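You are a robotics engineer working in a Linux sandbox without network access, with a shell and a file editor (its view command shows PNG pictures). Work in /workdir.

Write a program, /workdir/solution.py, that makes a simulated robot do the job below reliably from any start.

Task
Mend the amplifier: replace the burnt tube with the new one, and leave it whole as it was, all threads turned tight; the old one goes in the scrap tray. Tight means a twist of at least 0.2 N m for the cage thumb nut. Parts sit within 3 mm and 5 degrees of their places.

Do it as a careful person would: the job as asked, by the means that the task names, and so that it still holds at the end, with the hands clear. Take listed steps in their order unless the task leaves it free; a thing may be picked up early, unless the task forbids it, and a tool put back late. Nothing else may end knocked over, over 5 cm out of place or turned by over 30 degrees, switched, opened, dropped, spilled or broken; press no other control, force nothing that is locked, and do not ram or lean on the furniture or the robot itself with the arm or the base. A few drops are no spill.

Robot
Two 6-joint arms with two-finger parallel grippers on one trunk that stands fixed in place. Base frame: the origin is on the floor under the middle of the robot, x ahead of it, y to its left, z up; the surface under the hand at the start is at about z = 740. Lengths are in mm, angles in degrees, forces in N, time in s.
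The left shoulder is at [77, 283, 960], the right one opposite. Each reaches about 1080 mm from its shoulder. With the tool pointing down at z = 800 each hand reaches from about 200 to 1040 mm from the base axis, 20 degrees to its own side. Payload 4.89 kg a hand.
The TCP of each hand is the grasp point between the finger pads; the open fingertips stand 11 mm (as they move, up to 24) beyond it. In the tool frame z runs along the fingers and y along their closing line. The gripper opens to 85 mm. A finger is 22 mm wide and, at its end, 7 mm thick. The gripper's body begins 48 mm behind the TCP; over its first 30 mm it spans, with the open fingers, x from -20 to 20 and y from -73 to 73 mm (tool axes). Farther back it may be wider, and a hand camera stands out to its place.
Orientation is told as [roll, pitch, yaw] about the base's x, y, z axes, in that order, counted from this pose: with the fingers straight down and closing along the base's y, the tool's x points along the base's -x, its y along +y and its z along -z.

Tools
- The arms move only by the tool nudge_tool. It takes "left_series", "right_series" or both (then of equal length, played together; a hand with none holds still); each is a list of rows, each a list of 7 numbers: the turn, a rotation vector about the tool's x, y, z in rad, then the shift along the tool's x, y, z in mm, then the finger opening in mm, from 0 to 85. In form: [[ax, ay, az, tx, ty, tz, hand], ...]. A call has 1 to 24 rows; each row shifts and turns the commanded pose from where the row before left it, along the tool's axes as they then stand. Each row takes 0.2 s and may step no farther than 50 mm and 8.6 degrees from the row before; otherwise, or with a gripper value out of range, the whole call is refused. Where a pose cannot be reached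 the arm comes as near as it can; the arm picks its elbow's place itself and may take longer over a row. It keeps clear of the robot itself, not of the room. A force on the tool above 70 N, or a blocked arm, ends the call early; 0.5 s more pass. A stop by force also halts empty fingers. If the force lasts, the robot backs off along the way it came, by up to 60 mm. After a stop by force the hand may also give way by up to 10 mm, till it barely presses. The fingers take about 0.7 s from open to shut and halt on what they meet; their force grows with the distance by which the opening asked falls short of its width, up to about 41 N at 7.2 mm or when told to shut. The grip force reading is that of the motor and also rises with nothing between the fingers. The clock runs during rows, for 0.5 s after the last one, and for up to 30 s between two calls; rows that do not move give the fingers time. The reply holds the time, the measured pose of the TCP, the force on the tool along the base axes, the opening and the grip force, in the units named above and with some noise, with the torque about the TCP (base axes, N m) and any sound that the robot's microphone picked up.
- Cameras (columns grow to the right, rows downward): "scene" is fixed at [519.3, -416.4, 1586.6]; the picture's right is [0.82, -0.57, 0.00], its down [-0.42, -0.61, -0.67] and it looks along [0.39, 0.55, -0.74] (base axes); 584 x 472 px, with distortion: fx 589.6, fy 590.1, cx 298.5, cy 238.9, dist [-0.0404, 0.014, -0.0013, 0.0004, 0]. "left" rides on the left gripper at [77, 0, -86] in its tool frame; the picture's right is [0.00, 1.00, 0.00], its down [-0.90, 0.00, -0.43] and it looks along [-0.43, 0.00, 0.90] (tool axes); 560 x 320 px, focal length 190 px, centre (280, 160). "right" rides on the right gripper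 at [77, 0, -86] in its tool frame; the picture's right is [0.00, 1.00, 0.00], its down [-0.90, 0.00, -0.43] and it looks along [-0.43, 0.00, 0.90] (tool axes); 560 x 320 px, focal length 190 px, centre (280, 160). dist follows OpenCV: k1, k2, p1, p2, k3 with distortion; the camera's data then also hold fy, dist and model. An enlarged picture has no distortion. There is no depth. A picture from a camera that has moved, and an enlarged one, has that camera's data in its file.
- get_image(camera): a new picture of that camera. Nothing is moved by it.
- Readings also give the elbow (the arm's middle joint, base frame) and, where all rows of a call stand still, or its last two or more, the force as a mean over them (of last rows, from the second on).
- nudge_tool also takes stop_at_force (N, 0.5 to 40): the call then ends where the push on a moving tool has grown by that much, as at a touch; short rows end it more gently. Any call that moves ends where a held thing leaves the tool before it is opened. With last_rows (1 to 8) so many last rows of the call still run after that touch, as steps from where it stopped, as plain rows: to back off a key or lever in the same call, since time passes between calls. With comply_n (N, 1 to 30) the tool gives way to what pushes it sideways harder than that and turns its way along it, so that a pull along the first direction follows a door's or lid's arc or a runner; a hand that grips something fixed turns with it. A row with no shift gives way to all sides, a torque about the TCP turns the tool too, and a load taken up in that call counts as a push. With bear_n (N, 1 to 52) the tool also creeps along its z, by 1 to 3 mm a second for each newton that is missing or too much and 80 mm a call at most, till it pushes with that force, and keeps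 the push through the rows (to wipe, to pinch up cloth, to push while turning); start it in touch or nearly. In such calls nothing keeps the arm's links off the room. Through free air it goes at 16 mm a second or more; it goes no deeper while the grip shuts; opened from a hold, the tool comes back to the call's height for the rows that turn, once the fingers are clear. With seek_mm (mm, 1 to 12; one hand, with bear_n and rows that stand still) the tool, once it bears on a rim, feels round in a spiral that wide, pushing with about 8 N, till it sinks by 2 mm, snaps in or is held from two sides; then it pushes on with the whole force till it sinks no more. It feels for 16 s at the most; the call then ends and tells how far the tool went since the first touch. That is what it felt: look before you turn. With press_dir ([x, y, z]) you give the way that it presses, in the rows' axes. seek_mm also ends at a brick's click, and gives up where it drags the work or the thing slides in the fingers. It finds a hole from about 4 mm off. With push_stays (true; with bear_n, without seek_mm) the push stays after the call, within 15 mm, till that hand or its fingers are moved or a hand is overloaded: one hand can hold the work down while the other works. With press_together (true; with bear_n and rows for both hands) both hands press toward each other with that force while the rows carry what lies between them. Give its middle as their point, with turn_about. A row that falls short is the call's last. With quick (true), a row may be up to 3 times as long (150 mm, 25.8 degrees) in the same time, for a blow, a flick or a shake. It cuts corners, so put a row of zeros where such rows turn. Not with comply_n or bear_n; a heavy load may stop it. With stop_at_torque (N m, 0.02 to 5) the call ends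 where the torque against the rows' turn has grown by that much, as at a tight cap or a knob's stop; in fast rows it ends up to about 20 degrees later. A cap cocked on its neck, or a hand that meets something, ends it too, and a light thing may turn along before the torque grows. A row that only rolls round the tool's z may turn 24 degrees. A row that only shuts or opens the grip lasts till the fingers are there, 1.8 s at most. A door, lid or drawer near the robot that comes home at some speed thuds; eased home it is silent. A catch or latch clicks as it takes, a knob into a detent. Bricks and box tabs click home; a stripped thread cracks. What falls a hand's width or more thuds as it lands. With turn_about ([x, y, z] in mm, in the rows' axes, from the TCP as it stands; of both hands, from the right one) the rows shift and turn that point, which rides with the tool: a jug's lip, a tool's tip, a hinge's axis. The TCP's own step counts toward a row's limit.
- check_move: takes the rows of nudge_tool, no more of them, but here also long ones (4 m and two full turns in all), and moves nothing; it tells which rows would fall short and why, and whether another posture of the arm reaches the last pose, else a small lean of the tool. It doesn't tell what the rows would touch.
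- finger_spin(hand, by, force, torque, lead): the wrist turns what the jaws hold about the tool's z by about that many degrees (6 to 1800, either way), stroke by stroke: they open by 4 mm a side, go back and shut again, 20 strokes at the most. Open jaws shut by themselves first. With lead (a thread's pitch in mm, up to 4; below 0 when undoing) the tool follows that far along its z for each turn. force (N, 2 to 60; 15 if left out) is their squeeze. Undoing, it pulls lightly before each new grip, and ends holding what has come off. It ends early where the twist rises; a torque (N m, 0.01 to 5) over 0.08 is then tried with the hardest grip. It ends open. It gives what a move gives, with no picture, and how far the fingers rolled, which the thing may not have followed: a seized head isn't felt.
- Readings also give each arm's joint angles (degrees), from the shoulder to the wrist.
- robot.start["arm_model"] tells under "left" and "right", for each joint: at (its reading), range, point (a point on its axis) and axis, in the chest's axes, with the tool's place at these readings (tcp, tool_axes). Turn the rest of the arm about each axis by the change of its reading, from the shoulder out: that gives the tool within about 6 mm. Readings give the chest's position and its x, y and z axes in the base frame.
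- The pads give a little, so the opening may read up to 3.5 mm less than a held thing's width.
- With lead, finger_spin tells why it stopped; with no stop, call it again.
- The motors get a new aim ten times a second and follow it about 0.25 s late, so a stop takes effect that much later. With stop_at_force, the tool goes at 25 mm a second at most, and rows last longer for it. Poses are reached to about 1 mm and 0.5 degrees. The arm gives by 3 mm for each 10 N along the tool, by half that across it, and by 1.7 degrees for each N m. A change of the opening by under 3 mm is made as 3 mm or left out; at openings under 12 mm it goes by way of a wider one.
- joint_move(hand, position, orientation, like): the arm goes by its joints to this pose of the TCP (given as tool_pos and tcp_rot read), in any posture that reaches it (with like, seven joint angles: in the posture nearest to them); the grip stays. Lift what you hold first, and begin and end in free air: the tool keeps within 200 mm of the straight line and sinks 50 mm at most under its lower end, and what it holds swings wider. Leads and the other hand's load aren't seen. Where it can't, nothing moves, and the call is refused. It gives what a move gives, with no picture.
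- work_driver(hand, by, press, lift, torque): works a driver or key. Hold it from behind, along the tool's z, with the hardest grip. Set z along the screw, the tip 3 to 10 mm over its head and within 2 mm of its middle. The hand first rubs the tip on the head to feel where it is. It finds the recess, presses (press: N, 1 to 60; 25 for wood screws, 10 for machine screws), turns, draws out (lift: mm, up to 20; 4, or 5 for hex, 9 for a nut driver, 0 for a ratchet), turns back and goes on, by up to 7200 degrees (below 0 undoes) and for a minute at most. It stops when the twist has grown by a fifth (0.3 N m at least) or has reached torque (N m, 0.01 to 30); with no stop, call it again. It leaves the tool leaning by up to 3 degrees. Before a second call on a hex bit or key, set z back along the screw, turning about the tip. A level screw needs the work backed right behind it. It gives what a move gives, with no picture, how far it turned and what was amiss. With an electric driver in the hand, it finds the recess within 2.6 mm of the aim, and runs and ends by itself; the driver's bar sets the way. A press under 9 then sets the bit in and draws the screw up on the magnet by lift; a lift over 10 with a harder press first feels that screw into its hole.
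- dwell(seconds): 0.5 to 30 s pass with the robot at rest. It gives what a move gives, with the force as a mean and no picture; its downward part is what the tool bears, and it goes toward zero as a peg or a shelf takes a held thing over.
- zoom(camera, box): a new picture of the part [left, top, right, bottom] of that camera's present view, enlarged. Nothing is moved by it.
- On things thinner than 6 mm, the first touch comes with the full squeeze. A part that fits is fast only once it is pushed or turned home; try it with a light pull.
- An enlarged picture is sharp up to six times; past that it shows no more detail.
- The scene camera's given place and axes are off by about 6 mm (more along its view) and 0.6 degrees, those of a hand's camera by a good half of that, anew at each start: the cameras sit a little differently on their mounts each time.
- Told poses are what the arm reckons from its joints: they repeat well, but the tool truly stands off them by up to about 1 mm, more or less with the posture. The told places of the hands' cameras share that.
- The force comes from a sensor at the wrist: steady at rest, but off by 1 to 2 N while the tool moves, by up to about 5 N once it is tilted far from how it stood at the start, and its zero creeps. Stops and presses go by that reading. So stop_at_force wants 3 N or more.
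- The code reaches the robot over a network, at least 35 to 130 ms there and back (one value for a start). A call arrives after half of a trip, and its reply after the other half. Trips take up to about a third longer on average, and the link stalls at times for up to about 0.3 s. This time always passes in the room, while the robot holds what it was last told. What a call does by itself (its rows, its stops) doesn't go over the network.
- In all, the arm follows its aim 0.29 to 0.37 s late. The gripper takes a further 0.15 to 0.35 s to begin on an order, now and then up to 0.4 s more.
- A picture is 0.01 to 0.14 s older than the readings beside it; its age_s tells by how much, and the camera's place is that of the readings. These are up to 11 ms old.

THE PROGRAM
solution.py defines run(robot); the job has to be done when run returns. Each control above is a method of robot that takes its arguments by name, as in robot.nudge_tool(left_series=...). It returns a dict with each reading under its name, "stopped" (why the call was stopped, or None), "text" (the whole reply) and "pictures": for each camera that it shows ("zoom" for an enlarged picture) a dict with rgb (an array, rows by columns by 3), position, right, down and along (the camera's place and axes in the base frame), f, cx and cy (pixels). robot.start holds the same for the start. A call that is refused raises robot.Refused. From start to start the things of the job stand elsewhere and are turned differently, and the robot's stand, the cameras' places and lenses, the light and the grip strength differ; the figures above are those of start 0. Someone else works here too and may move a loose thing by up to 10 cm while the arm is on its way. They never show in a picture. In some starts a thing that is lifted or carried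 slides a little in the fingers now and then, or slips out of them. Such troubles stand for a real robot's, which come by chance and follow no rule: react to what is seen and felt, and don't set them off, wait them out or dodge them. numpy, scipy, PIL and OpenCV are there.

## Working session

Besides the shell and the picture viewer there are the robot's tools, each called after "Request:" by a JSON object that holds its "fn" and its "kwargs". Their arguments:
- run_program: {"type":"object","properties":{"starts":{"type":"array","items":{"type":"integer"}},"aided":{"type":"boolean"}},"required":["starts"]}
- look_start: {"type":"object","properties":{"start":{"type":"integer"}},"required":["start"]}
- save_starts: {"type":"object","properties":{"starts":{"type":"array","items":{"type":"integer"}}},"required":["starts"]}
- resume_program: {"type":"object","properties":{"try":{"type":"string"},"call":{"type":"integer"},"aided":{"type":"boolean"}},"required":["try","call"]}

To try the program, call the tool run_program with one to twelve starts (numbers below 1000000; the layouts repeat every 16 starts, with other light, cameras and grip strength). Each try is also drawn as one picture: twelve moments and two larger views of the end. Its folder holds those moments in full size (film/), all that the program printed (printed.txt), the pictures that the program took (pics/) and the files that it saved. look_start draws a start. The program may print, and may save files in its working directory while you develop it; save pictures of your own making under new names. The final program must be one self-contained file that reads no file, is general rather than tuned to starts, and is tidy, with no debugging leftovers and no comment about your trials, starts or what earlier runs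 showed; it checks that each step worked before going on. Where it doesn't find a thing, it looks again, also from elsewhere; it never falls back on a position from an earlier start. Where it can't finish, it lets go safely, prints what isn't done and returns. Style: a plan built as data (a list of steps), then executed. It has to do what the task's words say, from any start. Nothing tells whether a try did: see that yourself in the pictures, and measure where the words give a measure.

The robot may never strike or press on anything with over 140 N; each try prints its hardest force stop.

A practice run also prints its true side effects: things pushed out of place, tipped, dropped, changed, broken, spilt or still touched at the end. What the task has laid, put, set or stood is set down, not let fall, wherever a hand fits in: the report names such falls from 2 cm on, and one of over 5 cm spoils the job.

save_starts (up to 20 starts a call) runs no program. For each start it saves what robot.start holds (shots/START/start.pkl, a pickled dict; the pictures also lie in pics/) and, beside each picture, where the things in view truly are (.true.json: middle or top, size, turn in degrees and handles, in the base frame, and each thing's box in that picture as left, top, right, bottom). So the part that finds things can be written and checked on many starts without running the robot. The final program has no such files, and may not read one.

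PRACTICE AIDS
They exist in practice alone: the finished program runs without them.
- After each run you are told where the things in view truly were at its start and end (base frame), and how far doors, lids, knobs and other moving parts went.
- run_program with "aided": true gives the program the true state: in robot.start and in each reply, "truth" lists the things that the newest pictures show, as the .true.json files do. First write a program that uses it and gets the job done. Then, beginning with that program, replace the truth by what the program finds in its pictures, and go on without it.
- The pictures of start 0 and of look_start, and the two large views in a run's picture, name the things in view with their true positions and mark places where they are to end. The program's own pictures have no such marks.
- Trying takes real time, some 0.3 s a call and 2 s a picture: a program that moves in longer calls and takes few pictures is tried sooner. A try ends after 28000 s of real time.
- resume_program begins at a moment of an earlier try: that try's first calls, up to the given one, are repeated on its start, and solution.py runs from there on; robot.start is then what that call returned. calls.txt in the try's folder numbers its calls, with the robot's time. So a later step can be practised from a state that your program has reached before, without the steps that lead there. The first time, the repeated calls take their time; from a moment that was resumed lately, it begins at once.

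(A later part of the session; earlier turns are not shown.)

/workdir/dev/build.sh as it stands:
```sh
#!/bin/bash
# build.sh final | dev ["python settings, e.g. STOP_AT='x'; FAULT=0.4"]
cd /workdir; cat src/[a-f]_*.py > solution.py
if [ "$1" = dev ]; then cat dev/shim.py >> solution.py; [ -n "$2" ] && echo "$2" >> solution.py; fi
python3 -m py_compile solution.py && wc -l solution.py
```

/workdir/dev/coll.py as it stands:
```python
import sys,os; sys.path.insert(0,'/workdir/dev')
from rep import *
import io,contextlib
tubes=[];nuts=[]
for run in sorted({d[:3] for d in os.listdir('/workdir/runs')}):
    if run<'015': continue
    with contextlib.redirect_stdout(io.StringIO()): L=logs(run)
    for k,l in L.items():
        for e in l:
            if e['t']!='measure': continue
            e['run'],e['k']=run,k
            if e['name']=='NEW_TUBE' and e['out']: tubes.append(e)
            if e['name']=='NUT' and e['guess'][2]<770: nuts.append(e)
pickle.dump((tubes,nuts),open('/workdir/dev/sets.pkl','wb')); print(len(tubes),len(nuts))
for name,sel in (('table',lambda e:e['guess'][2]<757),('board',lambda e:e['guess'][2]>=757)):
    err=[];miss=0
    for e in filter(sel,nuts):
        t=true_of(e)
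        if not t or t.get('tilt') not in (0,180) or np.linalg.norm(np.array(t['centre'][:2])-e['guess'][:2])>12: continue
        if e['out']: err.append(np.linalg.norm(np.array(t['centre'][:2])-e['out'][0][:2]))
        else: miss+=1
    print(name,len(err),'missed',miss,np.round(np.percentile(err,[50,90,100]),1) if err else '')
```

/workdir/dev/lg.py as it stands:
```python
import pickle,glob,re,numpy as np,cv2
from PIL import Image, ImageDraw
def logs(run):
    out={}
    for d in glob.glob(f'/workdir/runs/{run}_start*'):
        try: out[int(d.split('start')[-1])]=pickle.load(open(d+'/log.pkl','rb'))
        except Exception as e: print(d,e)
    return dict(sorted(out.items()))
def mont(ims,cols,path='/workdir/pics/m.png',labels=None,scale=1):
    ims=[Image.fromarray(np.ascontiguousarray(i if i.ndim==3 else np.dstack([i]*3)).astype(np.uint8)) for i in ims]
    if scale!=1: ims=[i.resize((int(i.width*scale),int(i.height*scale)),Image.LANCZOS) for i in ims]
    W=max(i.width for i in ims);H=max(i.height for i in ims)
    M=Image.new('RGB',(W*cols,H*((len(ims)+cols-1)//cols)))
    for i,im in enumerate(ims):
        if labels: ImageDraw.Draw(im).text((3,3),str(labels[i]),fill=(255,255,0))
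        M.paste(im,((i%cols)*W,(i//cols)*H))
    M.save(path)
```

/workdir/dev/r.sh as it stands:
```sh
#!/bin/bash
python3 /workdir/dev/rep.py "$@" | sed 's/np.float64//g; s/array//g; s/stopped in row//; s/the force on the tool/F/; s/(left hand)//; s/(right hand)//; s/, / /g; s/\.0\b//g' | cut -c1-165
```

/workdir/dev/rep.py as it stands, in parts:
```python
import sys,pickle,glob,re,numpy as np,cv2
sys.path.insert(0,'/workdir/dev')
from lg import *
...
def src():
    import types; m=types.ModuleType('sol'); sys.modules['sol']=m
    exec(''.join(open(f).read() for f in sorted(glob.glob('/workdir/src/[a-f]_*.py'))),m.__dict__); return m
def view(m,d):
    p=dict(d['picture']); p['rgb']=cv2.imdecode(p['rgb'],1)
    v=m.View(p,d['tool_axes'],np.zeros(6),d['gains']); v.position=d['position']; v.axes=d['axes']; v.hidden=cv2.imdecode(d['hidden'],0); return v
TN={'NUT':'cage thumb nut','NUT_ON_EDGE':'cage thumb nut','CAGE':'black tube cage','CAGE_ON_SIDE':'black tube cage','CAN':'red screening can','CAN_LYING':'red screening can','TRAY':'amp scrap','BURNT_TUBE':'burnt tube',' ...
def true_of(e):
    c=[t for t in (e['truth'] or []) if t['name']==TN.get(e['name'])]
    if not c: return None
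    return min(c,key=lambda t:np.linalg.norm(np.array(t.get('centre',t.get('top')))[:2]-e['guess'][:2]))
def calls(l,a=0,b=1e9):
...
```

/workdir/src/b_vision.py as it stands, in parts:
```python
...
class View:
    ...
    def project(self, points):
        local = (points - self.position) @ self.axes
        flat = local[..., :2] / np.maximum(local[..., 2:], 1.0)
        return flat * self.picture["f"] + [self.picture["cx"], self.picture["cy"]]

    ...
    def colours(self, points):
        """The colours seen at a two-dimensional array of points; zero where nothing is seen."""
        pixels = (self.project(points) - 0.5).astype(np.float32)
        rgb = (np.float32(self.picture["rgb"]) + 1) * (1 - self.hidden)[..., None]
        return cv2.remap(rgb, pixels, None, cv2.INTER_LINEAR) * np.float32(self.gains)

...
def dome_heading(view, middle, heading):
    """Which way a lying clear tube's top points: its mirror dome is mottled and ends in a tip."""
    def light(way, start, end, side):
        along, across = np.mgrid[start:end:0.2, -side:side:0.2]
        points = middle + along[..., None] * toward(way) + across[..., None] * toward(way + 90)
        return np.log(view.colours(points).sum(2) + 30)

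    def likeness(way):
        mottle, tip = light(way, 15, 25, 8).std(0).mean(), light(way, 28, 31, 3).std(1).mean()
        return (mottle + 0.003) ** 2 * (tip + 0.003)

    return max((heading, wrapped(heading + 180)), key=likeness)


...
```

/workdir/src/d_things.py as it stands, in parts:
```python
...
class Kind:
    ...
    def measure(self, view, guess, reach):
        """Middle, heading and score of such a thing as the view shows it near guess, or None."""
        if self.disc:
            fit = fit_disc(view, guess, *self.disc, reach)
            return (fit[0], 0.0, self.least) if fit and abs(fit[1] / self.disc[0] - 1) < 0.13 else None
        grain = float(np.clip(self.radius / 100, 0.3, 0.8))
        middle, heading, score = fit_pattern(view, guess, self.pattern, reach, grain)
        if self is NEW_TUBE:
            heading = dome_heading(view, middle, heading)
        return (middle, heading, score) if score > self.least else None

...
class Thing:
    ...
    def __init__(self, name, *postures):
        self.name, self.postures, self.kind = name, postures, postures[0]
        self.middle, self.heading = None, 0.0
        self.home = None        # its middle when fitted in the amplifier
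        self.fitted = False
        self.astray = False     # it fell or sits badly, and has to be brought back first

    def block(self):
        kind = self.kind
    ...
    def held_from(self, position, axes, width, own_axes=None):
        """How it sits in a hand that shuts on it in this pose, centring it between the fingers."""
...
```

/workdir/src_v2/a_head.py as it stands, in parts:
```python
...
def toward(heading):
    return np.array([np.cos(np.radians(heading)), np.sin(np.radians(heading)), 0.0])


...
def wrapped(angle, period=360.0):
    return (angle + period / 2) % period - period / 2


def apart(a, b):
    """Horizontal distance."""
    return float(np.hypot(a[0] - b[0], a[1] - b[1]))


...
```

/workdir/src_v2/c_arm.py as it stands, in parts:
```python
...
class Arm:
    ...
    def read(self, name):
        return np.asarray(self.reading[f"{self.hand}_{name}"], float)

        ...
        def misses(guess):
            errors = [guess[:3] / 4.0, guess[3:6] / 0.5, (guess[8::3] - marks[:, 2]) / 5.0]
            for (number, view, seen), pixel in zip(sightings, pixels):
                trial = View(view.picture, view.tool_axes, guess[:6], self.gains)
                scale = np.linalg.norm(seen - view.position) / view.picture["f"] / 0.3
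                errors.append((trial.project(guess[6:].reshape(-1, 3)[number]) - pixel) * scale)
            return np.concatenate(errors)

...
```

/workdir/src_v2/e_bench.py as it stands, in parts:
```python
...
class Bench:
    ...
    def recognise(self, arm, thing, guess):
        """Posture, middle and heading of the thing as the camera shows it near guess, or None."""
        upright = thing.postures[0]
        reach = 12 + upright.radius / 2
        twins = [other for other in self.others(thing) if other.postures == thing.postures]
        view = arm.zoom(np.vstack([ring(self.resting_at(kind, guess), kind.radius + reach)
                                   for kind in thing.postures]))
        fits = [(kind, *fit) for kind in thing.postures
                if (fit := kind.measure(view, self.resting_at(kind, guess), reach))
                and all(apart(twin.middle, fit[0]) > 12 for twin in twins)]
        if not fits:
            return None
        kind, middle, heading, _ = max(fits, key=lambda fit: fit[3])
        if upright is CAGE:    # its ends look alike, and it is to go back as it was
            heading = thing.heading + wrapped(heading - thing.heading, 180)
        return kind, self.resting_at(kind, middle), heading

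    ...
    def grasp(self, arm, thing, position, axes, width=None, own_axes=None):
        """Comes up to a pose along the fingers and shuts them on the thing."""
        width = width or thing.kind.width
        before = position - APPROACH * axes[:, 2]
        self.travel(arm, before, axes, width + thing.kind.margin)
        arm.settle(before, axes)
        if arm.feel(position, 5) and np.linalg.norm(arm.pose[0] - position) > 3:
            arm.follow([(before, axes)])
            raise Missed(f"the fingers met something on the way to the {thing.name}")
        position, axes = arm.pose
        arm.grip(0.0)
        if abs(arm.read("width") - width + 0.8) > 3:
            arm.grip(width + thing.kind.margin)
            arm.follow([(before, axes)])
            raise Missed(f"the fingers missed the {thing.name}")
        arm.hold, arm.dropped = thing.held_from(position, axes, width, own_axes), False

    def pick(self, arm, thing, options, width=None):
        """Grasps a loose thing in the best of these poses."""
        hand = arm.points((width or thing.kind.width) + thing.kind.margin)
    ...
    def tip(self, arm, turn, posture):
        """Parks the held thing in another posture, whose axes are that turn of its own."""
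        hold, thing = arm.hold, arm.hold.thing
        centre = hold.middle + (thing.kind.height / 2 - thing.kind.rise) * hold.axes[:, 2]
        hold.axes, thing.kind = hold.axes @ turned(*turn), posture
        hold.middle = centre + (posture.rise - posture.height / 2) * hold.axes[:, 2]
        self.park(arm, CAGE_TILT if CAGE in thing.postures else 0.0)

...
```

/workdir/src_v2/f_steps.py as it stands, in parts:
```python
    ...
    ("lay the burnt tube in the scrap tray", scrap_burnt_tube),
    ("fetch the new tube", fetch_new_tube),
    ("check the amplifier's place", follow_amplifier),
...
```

```bash
cd /workdir && python3 - <<'E'
import sys; sys.path.insert(0,'/workdir/dev')
from rep import *
import io,contextlib
np.set_printoptions(suppress=True)
m=src(); L=logs('039'); l=L[62]
a=[e['n'] for e in l if e['t']=='step' and e['what']=='fetch the new tube'][0]
with contextlib.redirect_stdout(io.StringIO()) as o: calls(l,a+1,a+22)
print('\n'.join(x.replace('np.float64','').replace('array','')[:170] for x in o.getvalue().split('\n') if ' l [' not in x))
ims=[];lab=[]
for e in l:
    if e['t']=='measure' and e['name']=='NEW_TUBE' and e['n']>a and len(ims)<2:
        v=view(m,e['view']); p,h,s=e['raw']; im=np.ascontiguousarray(v.picture['rgb']).copy()
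        u,w=v.project(np.array([p,p+26*m.toward(h)])).astype(int); cv2.line(im,tuple(map(int,u)),tuple(map(int,w)),(255,0,0),2)
        ims.append(im); lab.append(f"{e['n']} h={h:.0f} s={s:.2f}")
mont(ims,2,labels=lab)
err=[];miss=0
for k,l in L.items():
    for e in l:
        if e['t']=='measure' and e['name']=='NUT' and e['guess'][2]<757:
            t=true_of(e)
            if not t or np.linalg.norm(np.array(t['centre'][:2])-e['guess'][:2])>12: continue
            if e['out']: err.append(round(float(np.linalg.norm(np.array(t['centre'][:2])-e['out'][0][:2])),1))
            else: miss+=1
print('nuts on table',err,'missed',miss)
for k,txt in ((55,'missed'),(1618,'met something')):
    n=[e['n'] for e in L[k] if e['t']=='trouble' and txt in e['text']][0]
    print(k,[(e['n'],np.round(e['raw'][0][:2]).tolist(),round(float(e['raw'][2]),2),true_of(e) and true_of(e)['centre']) for e in L[k] if e['t']=='measure' and e['name'] in('NEW_TUBE','CAGE') and n-8<e['n']<n+22],[e['F'] for e in L[k] if e['t']=='call' and 'F' in e and n-4<e['n']<=n])
E
```

```text
222 536.6 r [24] [499.5, -380.8, 980.7] [-0.1, 0.0, 0.0] F [-0.1, -0.1, -0.2] T -0.03 w 85.2  
223 537.5 r [1] [499.7, -380.5, 980.5] [-0.1, 0.0, 0.0] F [-0.2, -0.1, -0.4] T -0.02 w 85.2  
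   measure NEW_TUBE [832.2 126.4 810.4] -> [([833.37, 126.11, 810.44]), (1.0), (0.62)] ok ([925.0, 55.0, 762.0], 64.0, 90)
   TROUBLE the fingers missed the new tube fetch_new_tube/fetch/pick_anyhow/pick/grasp
   measure NEW_TUBE [833.4 126.1 810.4] -> [([833.07, 126.11, 810.44]), (1.0), (0.61)] ok ([925.0, 55.0, 762.0], 64.0, 90)
   TROUBLE the fingers missed the new tube fetch_new_tube/fetch/pick_anyhow/pick/grasp

nuts on table [0.3, 0.9, 1.2, 1.1, 1.6, 0.8, 1.2, 0.9, 0.9, 0.7, 0.7, 0.0, 0.4, 0.6, 0.5, 0.7, 0.7] missed 2
55 [(191, [783.0, -2.0], 0.84, [783.0, -3.0, 751.0]), (205, [757.0, -22.0], 0.28, [734.0, -24.0, 751.0]), (209, [823.0, 18.0], 0.34, [734.0, -24.0, 751.0]), (211, [733.0, -23.0], 0.77, [734.0, -24.0, 751.0]), (213, [733.0, -23.0], 0.75, [734.0, -24.0, 751.0])] [[0.1, 0.2, 0.1], [0.0, -0.2, 0.3], [0.3, 0.2, 0.1], [0.0, 0.1, -0.6]]
1618 [(235, [625.0, 368.0], 0.68, [625.0, 369.0, 776.0]), (242, [642.0, 429.0], 0.5, [642.0, 432.0, 776.0]), (244, [642.0, 431.0], 0.7, [642.0, 432.0, 776.0])] [[0.4, -0.5, -0.9], [-0.9, -0.4, 0.7], [-0.6, -0.1, -1.6]]
```

View /workdir/pics/m.png

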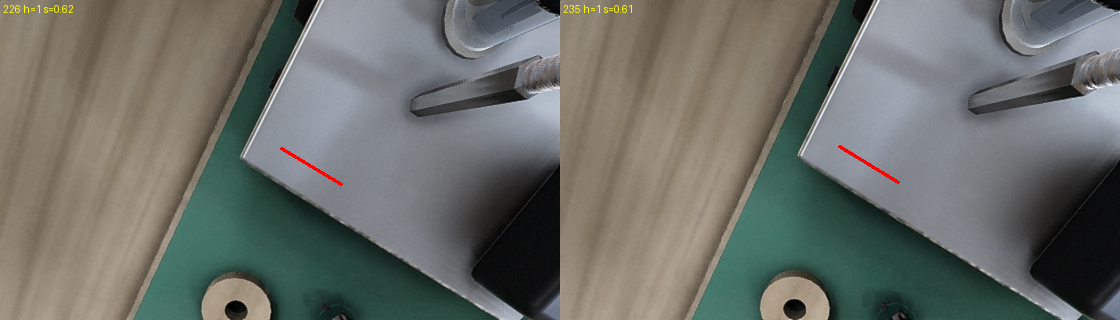

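```bash
cd /workdir && python3 dev/coll.py && python3 - <<'E'
import sys; sys.path.insert(0,'/workdir/dev')
from rep import *
np.set_printoptions(suppress=True,linewidth=160)
m=src(); tubes,nuts=pickle.load(open('/workdir/dev/sets.pkl','rb')); R=[];F=[]
for i,e in enumerate(tubes):
    t=true_of(e); v=view(m,e['view']); p,h=e['raw'][:2]; h=m.dome_heading(v,p,h)
    a,b=np.mgrid[15:25:0.2,-8:8:0.2]
    l=np.log(v.colours(p+a[...,None]*m.toward(h)+b[...,None]*m.toward(h+90)).sum(2)+30)
    x=(l.std(0).mean(),l.std(1).mean(),e['raw'][2])
    (R if t is not None and np.hypot(*(np.array(t['centre'][:2])-p[:2]))<7 else F).append(x)
R,F=np.array(R),np.array(F)
print('real lowest'); print(np.sort(R,0)[:6].T.round(2)); print('false highest',len(F)); print(np.sort(F,0)[::-1][:10].T.round(2))
ims=[];lab=[]
for e in nuts:
    t=true_of(e)
    if e['guess'][2]<757 and t and not e['out'] and np.linalg.norm(np.array(t['centre'][:2])-e['guess'][:2])<12:
        print(e['run'],e['k'],e['n'],t['centre'],t.get('tilt'),e['raw']); ims.append(view(m,e['view']).picture['rgb']); lab.append(e['n'])
if ims: mont(ims[:4],2,labels=lab)
E
```

```text
360 275
table 17 missed 0 [0.7 1.2 1.6]
board 211 missed 0 [0.7 1.1 1.7]
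real lowest
[[0.2  0.2  0.22 0.22 0.23 0.23]
 [0.28 0.29 0.29 0.31 0.34 0.39]
 [0.59 0.64 0.66 0.66 0.74 0.75]]
false highest 27
[[0.86 0.34 0.22 0.22 0.22 0.22 0.22 0.22 0.22 0.21]
 [0.34 0.33 0.08 0.08 0.07 0.07 0.07 0.07 0.07 0.07]
 [0.62 0.62 0.62 0.62 0.62 0.61 0.61 0.61 0.61 0.6 ]]
017 2 183 [660.0, -1.0, 752.0] 90 None
039 1618 300 [788.0, 366.0, 752.0] 90 None
039 1618 311 [662.0, -1.0, 752.0] 90 None
```

View /workdir/pics/m.png

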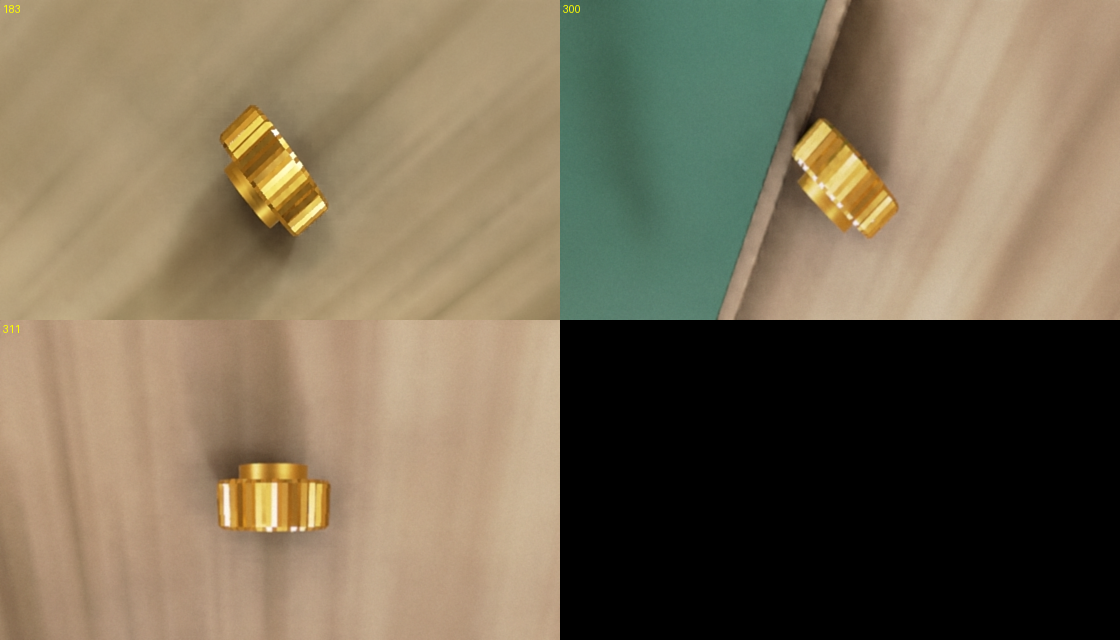

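```bash
cd /workdir && python3 - <<'E'
def sub(path, old, new):
    s=open(path).read(); assert s.count(old)==1,(path,old,s.count(old)); open(path,'w').write(s.replace(old,new))
b='src/b_vision.py'; d='src/d_things.py'; e='src/e_bench.py'
sub(b,'''    """Which way a lying clear tube's top points: its mirror dome is mottled and ends in a tip."""
''','''    """Which way the top of a lying clear tube points, or None if neither end looks like it.

    The top is a mottled mirror dome that ends in a tip.
    """
''')
sub(b,'''    return max((heading, wrapped(heading + 180)), key=likeness)
''','''    top = max((heading, wrapped(heading + 180)), key=likeness)
    return top if light(top, 15, 25, 8).std(1).mean() > 0.17 else None
''')
sub(d,'return (middle, heading, score) if score > self.least else None','return (middle, heading, score) if score > self.least and heading is not None else None')
sub(d,'''        self.astray = False     # it fell or sits badly, and has to be brought back first
''','''        self.astray = False     # it fell or sits badly, and has to be brought back first
        self.misses = []        # where the fingers have shut on air since they last held it
''')
sub(e,'''                and all(apart(twin.middle, fit[0]) > 12 for twin in twins)]
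''','''                and all(apart(twin.middle, fit[0]) > 12 for twin in twins)
                and sum(apart(miss, fit[0]) < 8 for miss in thing.misses) < 2]
''')
sub(e,'''        if abs(arm.read("width") - width + 0.8) > 3:
''','''        if arm.read("width") < 3:
            thing.misses.append(thing.middle)
        if abs(arm.read("width") - width + 0.8) > 3:
''')
sub(e,'''        arm.hold, arm.dropped = thing.held_from(position, axes, width, own_axes), False

    def pick(''','''        arm.hold, arm.dropped = thing.held_from(position, axes, width, own_axes), False
        thing.misses.clear()

    def pick(''')
E
python3 - <<'E'
import sys; sys.path.insert(0,'/workdir/dev')
from rep import *
m=src(); tubes,_=pickle.load(open('/workdir/dev/sets.pkl','rb')); c={}
for e in tubes:
    t=true_of(e); real=t is not None and np.hypot(*(np.array(t['centre'][:2])-e['raw'][0][:2]))<7
    k=(bool(real),m.dome_heading(view(m,e['view']),*e['raw'][:2]) is not None); c[k]=c.get(k,0)+1
print('(real, accepted):',c)
E
dev/build.sh dev
```

```text
(real, accepted): {(True, True): 333, (False, False): 25, (False, True): 2}
1668 solution.py
```

Request:
{"fn": "run_program", "kwargs": {"starts": [62,64,65,69,70,72,74,77,78,79], "aided": true}}

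```text
start 62: the program ran to its end; ended at 822 s after 305 calls; force stops 0; side effects: none; picture: runs/040_start62/film.png
truly, at the start (base frame, mm): black tube cage middle [870.0, 240.0, 836.0], turned -90.0 degrees; new tube middle [862.0, 73.0, 761.0], turned 61.0 degrees; red screening can middle [870.0, 240.0, 833.0], turned -90.0 degrees; cage thumb nut middle [870.0, 314.0, 879.0], turned -90.0 degrees; cage thumb nut middle [870.0, 166.0, 879.0], turned -90.0 degrees; amp scrap top [960.0, -50.0, 755.0], turned -90.0 degrees; amplifier chassis middle [895.0, 240.0, 818.0], turned -90.0 degrees; amplifier repair board middle [940.0, 240.0, 751.0], turned -90.0 degrees
truly, at the end (base frame, mm): black tube cage middle [871.0, 240.0, 836.0], turned -90.0 degrees; new tube middle [870.0, 240.0, 829.0], turned -164.0 degrees; red screening can middle [870.0, 240.0, 833.0], turned -90.0 degrees; cage thumb nut middle [870.0, 314.0, 879.0], turned -160.0 degrees; cage thumb nut middle [870.0, 166.0, 879.0], turned -158.0 degrees; burnt tube middle [958.0, -49.0, 766.0], turned 0.0 degrees; amp scrap top [960.0, -50.0, 755.0], turned -90.0 degrees
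The amplifier is mended.

start 64: the program ran to its end; ended at 876 s after 321 calls; force stops 0; side effects: none; picture: runs/040_start64/film.png
truly, at the start (base frame, mm): black tube cage middle [870.0, 140.0, 836.0], turned -90.0 degrees; new tube middle [857.0, -138.0, 762.0], turned -41.0 degrees; red screening can middle [870.0, 140.0, 833.0], turned -90.0 degrees; cage thumb nut middle [870.0, 214.0, 879.0], turned -90.0 degrees; cage thumb nut middle [870.0, 66.0, 879.0], turned -90.0 degrees; amp scrap top [960.0, -150.0, 755.0], turned -90.0 degrees
truly, at the end (base frame, mm): black tube cage middle [871.0, 140.0, 836.0], turned -90.0 degrees; new tube middle [870.0, 140.0, 829.0], turned -156.0 degrees; red screening can middle [870.0, 140.0, 833.0], turned -90.0 degrees; cage thumb nut middle [870.0, 214.0, 879.0], turned 143.0 degrees; cage thumb nut middle [870.0, 66.0, 879.0], turned 130.0 degrees; burnt tube middle [960.0, -149.0, 766.0], turned 0.0 degrees; amp scrap top [960.0, -150.0, 755.0], turned -90.0 degrees
The amplifier is mended.

start 65: the program ran to its end; ended at 801 s after 298 calls; force stops 0; side effects: none; picture: runs/040_start65/film.png
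truly, at the start (base frame, mm): black tube cage middle [870.0, 140.0, 836.0], turned -90.0 degrees; new tube middle [877.0, -113.0, 762.0], turned 26.0 degrees; red screening can middle [870.0, 140.0, 833.0], turned -90.0 degrees; cage thumb nut middle [870.0, 214.0, 879.0], turned -90.0 degrees; cage thumb nut middle [870.0, 66.0, 879.0], turned -90.0 degrees; amp scrap top [960.0, -150.0, 755.0], turned -90.0 degrees
truly, at the end (base frame, mm): black tube cage middle [871.0, 140.0, 836.0], turned -90.0 degrees; new tube middle [870.0, 140.0, 829.0], turned 165.0 degrees; red screening can middle [870.0, 140.0, 833.0], turned -90.0 degrees; cage thumb nut middle [870.0, 214.0, 879.0], turned -156.0 degrees; cage thumb nut middle [870.0, 66.0, 879.0], turned -162.0 degrees; burnt tube middle [960.0, -150.0, 766.0], turned 0.0 degrees; amp scrap top [960.0, -150.0, 755.0], turned -90.0 degrees
The amplifier is mended.

start 69: the program ran to its end; ended at 901 s after 352 calls; force stops 0; side effects: none; picture: runs/040_start69/film.png
truly, at the start (base frame, mm): black tube cage middle [870.0, 140.0, 836.0], turned -90.0 degrees; new tube middle [881.0, -19.0, 762.0], turned 11.0 degrees; red screening can middle [870.0, 140.0, 833.0], turned -90.0 degrees; cage thumb nut middle [870.0, 214.0, 879.0], turned -90.0 degrees; cage thumb nut middle [870.0, 66.0, 879.0], turned -90.0 degrees; amp scrap top [960.0, -150.0, 755.0], turned -90.0 degrees
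truly, at the end (base frame, mm): black tube cage middle [870.0, 139.0, 836.0], turned -90.0 degrees; red screening can middle [871.0, 139.0, 833.0], turned -90.0 degrees; cage thumb nut middle [871.0, 213.0, 879.0], turned -127.0 degrees; cage thumb nut middle [871.0, 65.0, 879.0], turned 119.0 degrees; burnt tube middle [960.0, -151.0, 766.0], turned 0.0 degrees; amp scrap top [961.0, -150.0, 755.0], turned -90.0 degrees
tighten the left nut: the left nut has slipped from the fingers
The amplifier is mended.

start 70: the program ran to its end; ended at 799 s after 305 calls; force stops 0; side effects: none; picture: runs/040_start70/film.png
truly, at the start (base frame, mm): black tube cage middle [870.0, 140.0, 836.0], turned -90.0 degrees; new tube middle [835.0, -17.0, 762.0], turned -33.0 degrees; red screening can middle [870.0, 140.0, 833.0], turned -90.0 degrees; cage thumb nut middle [870.0, 214.0, 879.0], turned -90.0 degrees; cage thumb nut middle [870.0, 66.0, 879.0], turned -90.0 degrees; amp scrap top [960.0, -150.0, 755.0], turned -90.0 degrees; amplifier chassis middle [895.0, 140.0, 818.0], turned -90.0 degrees; amplifier repair board middle [940.0, 140.0, 751.0], turned -90.0 degrees
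truly, at the end (base frame, mm): black tube cage middle [871.0, 139.0, 836.0], turned -90.0 degrees; new tube middle [871.0, 140.0, 829.0], turned 158.0 degrees; red screening can middle [871.0, 140.0, 833.0], turned -90.0 degrees; cage thumb nut middle [871.0, 214.0, 879.0], turned -158.0 degrees; cage thumb nut middle [871.0, 66.0, 879.0], turned -171.0 degrees; burnt tube middle [961.0, -150.0, 766.0], turned 0.0 degrees; amp scrap top [960.0, -150.0, 755.0], turned -90.0 degrees
The amplifier is mended.

start 72: the program ran to its end; ended at 836 s after 320 calls; force stops 0; side effects: none; picture: runs/040_start72/film.png
truly, at the start (base frame, mm): black tube cage middle [870.0, 140.0, 836.0], turned -90.0 degrees; new tube middle [887.0, -112.0, 762.0], turned -55.0 degrees; red screening can middle [870.0, 140.0, 833.0], turned -90.0 degrees; cage thumb nut middle [870.0, 214.0, 879.0], turned -90.0 degrees; cage thumb nut middle [870.0, 66.0, 879.0], turned -90.0 degrees; amp scrap top [960.0, -150.0, 755.0], turned -90.0 degrees
truly, at the end (base frame, mm): black tube cage middle [870.0, 140.0, 836.0], turned -90.0 degrees; red screening can middle [870.0, 140.0, 833.0], turned -90.0 degrees; cage thumb nut middle [870.0, 214.0, 879.0], turned -156.0 degrees; cage thumb nut middle [870.0, 66.0, 879.0], turned -172.0 degrees; burnt tube middle [960.0, -149.0, 766.0], turned 1.0 degrees; amp scrap top [960.0, -150.0, 755.0], turned -90.0 degrees
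undo the left nut: the left nut has slipped from the fingers
The amplifier is mended.

start 74: the program ran to its end; ended at 915 s after 368 calls; force stops 0; side effects: none; picture: runs/040_start74/film.png
truly, at the start (base frame, mm): black tube cage middle [870.0, 140.0, 836.0], turned -90.0 degrees; new tube middle [819.0, -34.0, 762.0], turned -10.0 degrees; red screening can middle [870.0, 140.0, 833.0], turned -90.0 degrees; cage thumb nut middle [870.0, 214.0, 879.0], turned -90.0 degrees; cage thumb nut middle [870.0, 66.0, 879.0], turned -90.0 degrees; amp scrap top [960.0, -150.0, 755.0], turned -90.0 degrees
truly, at the end (base frame, mm): black tube cage middle [870.0, 140.0, 836.0], turned -90.0 degrees; red screening can middle [870.0, 140.0, 833.0], turned -90.0 degrees; cage thumb nut middle [870.0, 214.0, 879.0], turned 122.0 degrees; cage thumb nut middle [870.0, 66.0, 879.0], turned -176.0 degrees; burnt tube middle [963.0, -150.0, 765.0], turned -1.0 degrees; amp scrap top [960.0, -150.0, 755.0], turned -90.0 degrees
undo the right nut: the right nut has slipped from the fingers
tighten the left nut: the left nut has slipped from the fingers
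The amplifier is mended.

start 77: the program ran to its end; ended at 826 s after 308 calls; force stops 0; side effects: none; picture: runs/040_start77/film.png
truly, at the start (base frame, mm): black tube cage middle [870.0, 140.0, 836.0], turned -90.0 degrees; new tube middle [775.0, 32.0, 751.0], turned -97.0 degrees; red screening can middle [870.0, 140.0, 833.0], turned -90.0 degrees; cage thumb nut middle [870.0, 214.0, 879.0], turned -90.0 degrees; cage thumb nut middle [870.0, 66.0, 879.0], turned -90.0 degrees; amp scrap top [960.0, -150.0, 755.0], turned -90.0 degrees
truly, at the end (base frame, mm): black tube cage middle [869.0, 141.0, 836.0], turned -90.0 degrees; new tube middle [870.0, 140.0, 829.0], turned 165.0 degrees; red screening can middle [870.0, 140.0, 833.0], turned -90.0 degrees; cage thumb nut middle [871.0, 214.0, 879.0], turned -157.0 degrees; cage thumb nut middle [870.0, 66.0, 879.0], turned -172.0 degrees; burnt tube middle [957.0, -150.0, 765.0], turned 0.0 degrees; amp scrap top [960.0, -150.0, 755.0], turned -90.0 degrees
The amplifier is mended.

start 78: the program ran to its end; ended at 842 s after 334 calls; force stops 0; side effects: none; picture: runs/040_start78/film.png
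truly, at the start (base frame, mm): black tube cage middle [870.0, 240.0, 836.0], turned -90.0 degrees; new tube middle [862.0, 73.0, 761.0], turned 61.0 degrees; red screening can middle [870.0, 240.0, 833.0], turned -90.0 degrees; cage thumb nut middle [870.0, 314.0, 879.0], turned -90.0 degrees; cage thumb nut middle [870.0, 166.0, 879.0], turned -90.0 degrees; amp scrap top [960.0, -50.0, 755.0], turned -90.0 degrees; amplifier chassis middle [895.0, 240.0, 818.0], turned -90.0 degrees
truly, at the end (base frame, mm): black tube cage middle [870.0, 241.0, 836.0], turned -90.0 degrees; new tube middle [870.0, 240.0, 829.0], turned 165.0 degrees; red screening can middle [870.0, 240.0, 833.0], turned -90.0 degrees; cage thumb nut middle [870.0, 314.0, 879.0], turned 178.0 degrees; cage thumb nut middle [870.0, 166.0, 879.0], turned -162.0 degrees; burnt tube middle [965.0, -50.0, 766.0], turned 0.0 degrees; amp scrap top [960.0, -50.0, 755.0], turned -90.0 degrees
undo the left nut: the left nut has slipped from the fingers
The amplifier is mended.

start 79: the program ran to its end; ended at 939 s after 347 calls; force stops 0; side effects: none; picture: runs/040_start79/film.png
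truly, at the start (base frame, mm): black tube cage middle [870.0, 140.0, 836.0], turned -90.0 degrees; new tube middle [815.0, -21.0, 762.0], turned 16.0 degrees; red screening can middle [870.0, 140.0, 833.0], turned -90.0 degrees; cage thumb nut middle [870.0, 214.0, 879.0], turned -90.0 degrees; cage thumb nut middle [870.0, 66.0, 879.0], turned -90.0 degrees; amp scrap top [960.0, -150.0, 755.0], turned -90.0 degrees
truly, at the end (base frame, mm): black tube cage middle [871.0, 139.0, 836.0], turned -90.0 degrees; new tube middle [870.0, 140.0, 829.0], turned 156.0 degrees; red screening can middle [870.0, 140.0, 833.0], turned -90.0 degrees; cage thumb nut middle [871.0, 214.0, 879.0], turned -161.0 degrees; cage thumb nut middle [870.0, 66.0, 879.0], turned -163.0 degrees; burnt tube middle [962.0, -150.0, 766.0], turned 0.0 degrees; amp scrap top [960.0, -150.0, 755.0], turned -90.0 degrees
put on the cage: the cage has slipped from the fingers
The amplifier is mended.
```

```bash
cd /workdir && dev/build.sh final; ls runs | tail -2
```

```text
1551 solution.py
040_start78
040_start79
```

```bash
cd /workdir; wc -l solution.py; grep -nE "open\(|truth|pickle|FAULT" solution.py; python3 -c "import ast;ast.parse(open('solution.py').read());print('ok')"; ls runs | tail -5
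```

```text
1551 solution.py
ok
040_start72
040_start74
040_start77
040_start78
040_start79
```

```bash
cd /workdir; sed -n 1,140p solution.py; grep -n "#" solution.py | head -150
```

```text
"""Mend the tube amplifier.

The left hand undoes the two thumb nuts, lifts off cage and screening can, pulls the burnt
tube, plugs in the new one and puts everything back. The right hand holds the chassis down
against the pulls, and brings the burnt tube to the scrap tray and the new one to a clear spot
on the table, where the hands pass tubes on.

Lengths are in mm, angles in degrees, forces in N, places in the robot's base frame.
"""
import itertools
from contextlib import contextmanager, suppress
from dataclasses import dataclass

import cv2
import numpy as np
from scipy import ndimage, optimize
from scipy.spatial.transform import Rotation

UP = np.array([0.0, 0.0, 1.0])
FINGERS_DOWN = np.diag([-1.0, 1.0, -1.0])
TABLE_HEIGHT = 740.0


class Trouble(Exception):
    """A step did not work out."""


class NoRoom(Trouble):
    """A hand cannot get to where it is wanted."""


class Missed(Trouble):
    """The fingers do not get hold of a thing."""


class NotSeen(Trouble):
    """A thing does not show in a hand's camera."""


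# ---------------------------------------------------------------------------- geometry

def turned(roll=0.0, pitch=0.0, yaw=0.0):
    return Rotation.from_euler("xyz", [roll, pitch, yaw], degrees=True).as_matrix()


def attitude(yaw, lean=0.0, roll=0.0):
    """Tool axes. A positive lean points the fingers toward yaw and lowers the camera."""
    return turned(yaw=yaw) @ turned(roll=roll) @ turned(pitch=-lean) @ FINGERS_DOWN


def angles_of(axes):
    return Rotation.from_matrix(axes @ FINGERS_DOWN).as_euler("xyz", degrees=True)


def toward(heading):
    return np.array([np.cos(np.radians(heading)), np.sin(np.radians(heading)), 0.0])


def heading_of(way):
    return float(np.degrees(np.arctan2(way[1], way[0])))


def wrapped(angle, period=360.0):
    return (angle + period / 2) % period - period / 2


def apart(a, b):
    """Horizontal distance."""
    return float(np.hypot(a[0] - b[0], a[1] - b[1]))


def between(start, end, count):
    """Poses from start (left out) to end. The yaw never passes behind, where the wrist ends."""
    first, last = angles_of(start[1]), angles_of(end[1])
    return [(start[0] + share * (end[0] - start[0]),
             turned(*(first + share * (last - first))) @ FINGERS_DOWN)
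            for share in np.arange(1, count + 1) / count]


def steps_between(start, end, step):
    swing = np.linalg.norm(angles_of(end[1]) - angles_of(start[1]))
    return int(max(1, np.ceil(np.linalg.norm(end[0] - start[0]) / step), np.ceil(swing / 7.5)))


@dataclass
class Block:
    """An upright box with rounded corners that reaches down to the table."""
    top: np.ndarray
    heading: float
    half: tuple
    rounding: float = 0.0

    def beside(self, points):
        """Horizontal distance of points from the outline, negative inside."""
        local = np.abs((points - self.top) @ turned(yaw=self.heading)[:, :2]) - self.half
        ahead, left = local[..., 0], local[..., 1]
        outside = np.hypot(np.maximum(ahead, 0), np.maximum(left, 0))
        return outside + np.minimum(np.maximum(ahead, left), 0) - self.rounding

    def distance(self, points):
        side, above = self.beside(points), points[..., 2] - self.top[2]
        outside = np.hypot(np.maximum(side, 0), np.maximum(above, 0))
        return outside + np.minimum(np.maximum(side, above), 0)

    def points(self, height, spacing=20.0):
        """Points over the faces of the top part, so many mm high."""
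        half = np.add(self.half, self.rounding)
        local = box_points((*-half, -height), (*half, 0), spacing)
        return self.top + local @ turned(yaw=self.heading).T


def box_points(low, high, spacing):
    """Points over the faces of a box."""
    ticks = [np.linspace(a, b, int(np.ceil(abs(b - a) / spacing)) + 1) for a, b in zip(low, high)]
    points = np.stack(np.meshgrid(*ticks), -1).reshape(-1, 3)
    return points[(np.isclose(points, low) | np.isclose(points, high)).any(1)]


def fingertip_reach(opening):
    return float(np.interp(opening, [26, 48, 85], [23.8, 20.5, 11.0]))


def hand_boxes(opening):
    """Boxes round fingers, gripper body and camera, in tool axes: (low, high, point spacing)."""
    tip, gap = fingertip_reach(opening), opening / 2
    finger = [((-11, gap, tip - 8), (11, gap + 7.5, tip), 7.5),
              ((-11, gap, tip - 38), (11, gap + 13, tip - 12), 11),
              ((-14, gap, -32), (14, min(gap + 26, 73), tip - 42), 15),
              ((-18, gap, -48), (18, min(gap + 42, 73), -34), 18)]
    mirrored = [((a[0], -b[1], a[2]), (b[0], -a[1], b[2]), spacing) for a, b, spacing in finger]
    return finger + mirrored + [((-20, -73, -78), (20, 73, -48), 20),
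                                ((-42, -66, -200), (42, 66, -80), 30),
                                ((42, -20, -112), (97, 20, -70), 20)]


def ring(middle, radius):
    return middle + radius * np.array([toward(angle) for angle in range(0, 360, 30)])


# ---------------------------------------------------------------------------- pictures
40:# ---------------------------------------------------------------------------- geometry
140:# ---------------------------------------------------------------------------- pictures
306:# ---------------------------------------------------------------------------- one arm
511:# ---------------------------------------------------------------------------- the things
516:    half: tuple              # half length and half width, less the rounding
519:    rise: float              # height of the point called its middle
521:    distance: float          # from which the camera measures it
522:    disc: tuple = None       # radius, hole and tint of a round top face, or else
523:    pattern: tuple = None    # its strips for fit_pattern
524:    least: float = 0.5       # the score that the pattern has to reach
525:    depths: tuple = ()       # how far past its middle the fingertips may reach, best first
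526:    margin: float = 12.0     # how much wider than the thing the fingers open
527:    plugged: bool = False    # it is a push fit in the amplifier
528:    places: tuple = ()       # its own parking places, (ahead, left) in the amplifier's frame
529:    rolls: bool = False      # it lies on its round side
530:    righting: tuple = None   # of a fallen thing: its upright axes, as a turn of its own
591:    ("brass", 0.8, -2, 6, 0, 12), ("brass", -0.8, 7.5, 11, 0, 12),               # head
592:    ("brass", 0.2, -6, -3, 0, 6), ("brass", -0.5, -7, -3.5, 8, 13),              # collar
603:    ("line", 0.25, -11.1, -9.9, 0, 8), ("line", 0.25, 9.9, 11.1, 0, 8),          # mica rings
604:    ("line", -0.5, -9, 9, 0, 8), ("grey", 0.3, -9, 9, 0, 5),                     # plate
605:    ("line", 0.2, -26, -13, 0, 6), ("grey", -0.2, -26, -13, 6.5, 11),            # pins
606:    ("grey", 0.3, 14, 23, 0, 8), ("grey", -0.3, -20, 24, 12, 15)))               # dome, around
608:    ("black", 0.8, -18, 13, 0, 10.5), ("black", -0.5, -18, 13, 11.5, 15),        # sooted glass
609:    ("black", -0.3, 14.5, 22, 0, 8), ("grey", 0.2, 14.5, 23, 0, 8),              # white top
610:    ("line", 0.3, -27, -21.5, 0, 6)))                                            # pins
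619:        self.home = None        # its middle when fitted in the amplifier
621:        self.astray = False     # it fell or sits badly, and has to be brought back first
622:        self.misses = []        # where the fingers have shut on air since they last held it
648:# ---------------------------------------------------------------------------- the bench
650:APPROACH = 36.0      # the last stretch toward a thing or a parking place is gone by feel
651:HOLD_DOWN = 20.0     # with this force the right hand steadies the chassis
652:CAGE_TILT = -24.0    # the hand cannot turn the cage farther, and from here it tips upright
668:    FLOORS = (  # middle of the top, half length and half width, rounding
669:        ((0, 0, TABLE), (2000, 2000), 0),                                       # table
670:        ((70, 0, MAT), (140, 380), 0),                                          # repair board
671:        ((25, 0, 0), (75, 125), 0))                                             # chassis
673:        ((-56, -88, -8), (10, 30), 0),                                          # knob and switch
674:        ((70, 0, 56), (30, 110), 0),                                            # transformers
675:        ((0, 0, 10), (0, 0), 14),                                               # socket
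676:        ((0, 40, TUBE_TOP), (0, 0), 13), ((0, -40, TUBE_TOP), (0, 0), 13),      # good tubes
677:        ((0, 74, NUT_TOP), (0, 0), 8), ((0, -74, NUT_TOP), (0, 0), 8))          # posts
691:    # ---- where things are
742:    # ---- moving
820:    # ---- looking
880:        if upright is CAGE:    # its ends look alike, and it is to go back as it was
936:    # ---- taking
1063:    # ---- putting
1147:                if lowest == height:    # it has slid in the fingers, and the rim lies higher too
1172:    # ---- after a mishap
1242:                arm.shift(15 * UP)    # the fingertips advance as they shut
1247:                cage.middle = arm.pose[0] - 42 * UP    # one end may hang low
1274:                thing.astray = len(thing.postures) > 1    # it may have fallen over
1308:# ---------------------------------------------------------------------------- the steps
1312:TIGHT, TIGHT_ENOUGH = 0.3, 0.25    # N m
1467:    undo_nut(bench, name)    # where an attempt has left it jammed
1472:    if centre[2] < nut.home[2] + THREAD_LENGTH / 3:    # it has dropped past the thread
```

```bash
cd /workdir; cp solution.py final_v3.py; md5sum solution.py final_v3.py; cat dev/tr.py | head -60
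```

```text
d106f4a7c3d45e1e0a107b5d88c8790f  solution.py
d106f4a7c3d45e1e0a107b5d88c8790f  final_v3.py
import sys; sys.path.insert(0,'/workdir/dev')
from rep import *
# tr.py RUN [starts]: troubles and slips
L=logs(sys.argv[1]); ks=list(map(int,sys.argv[2:])) or list(L)
def ap(a,b): return np.hypot(a[0]-b[0],a[1]-b[1])
for k in ks:
    l=L[k]; print('--',k); last=None; slip=None; prev=None
    for e in l:
        if e['t']=='call' and 'pos' in e:
            last=e
            if e['stopped'] and np.linalg.norm(e['F'])>30 or 'above' in (e['stopped'] or ''): print('  FORCE',e['n'],e['pos'],e['rot'],e['F'],e['stopped'][:70])
        if e['t']=='slip': slip=e
        if e['t']=='trouble':
            s=''
            if slip:
                nm=[v for kk,v in TN.items() if kk in e['text']][0]; T=[t for t in slip['truth'] if t['name']==nm]
                s=('' if slip['fake'] else 'REAL ')+str([(np.int32(t['centre']).tolist(),int(t['yaw']),t['tilt']) for t in T]).replace(' ',''); slip=None
            line=e['text'].replace('the ','').replace('has slipped from fingers','SLIP')+' '+'/'.join(e['where'][:-1])
            print(' ',e['n'],'"' if line==prev and not s else line,np.int32(last['pos']).tolist() if line!=prev or s else '',s); prev=line
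```

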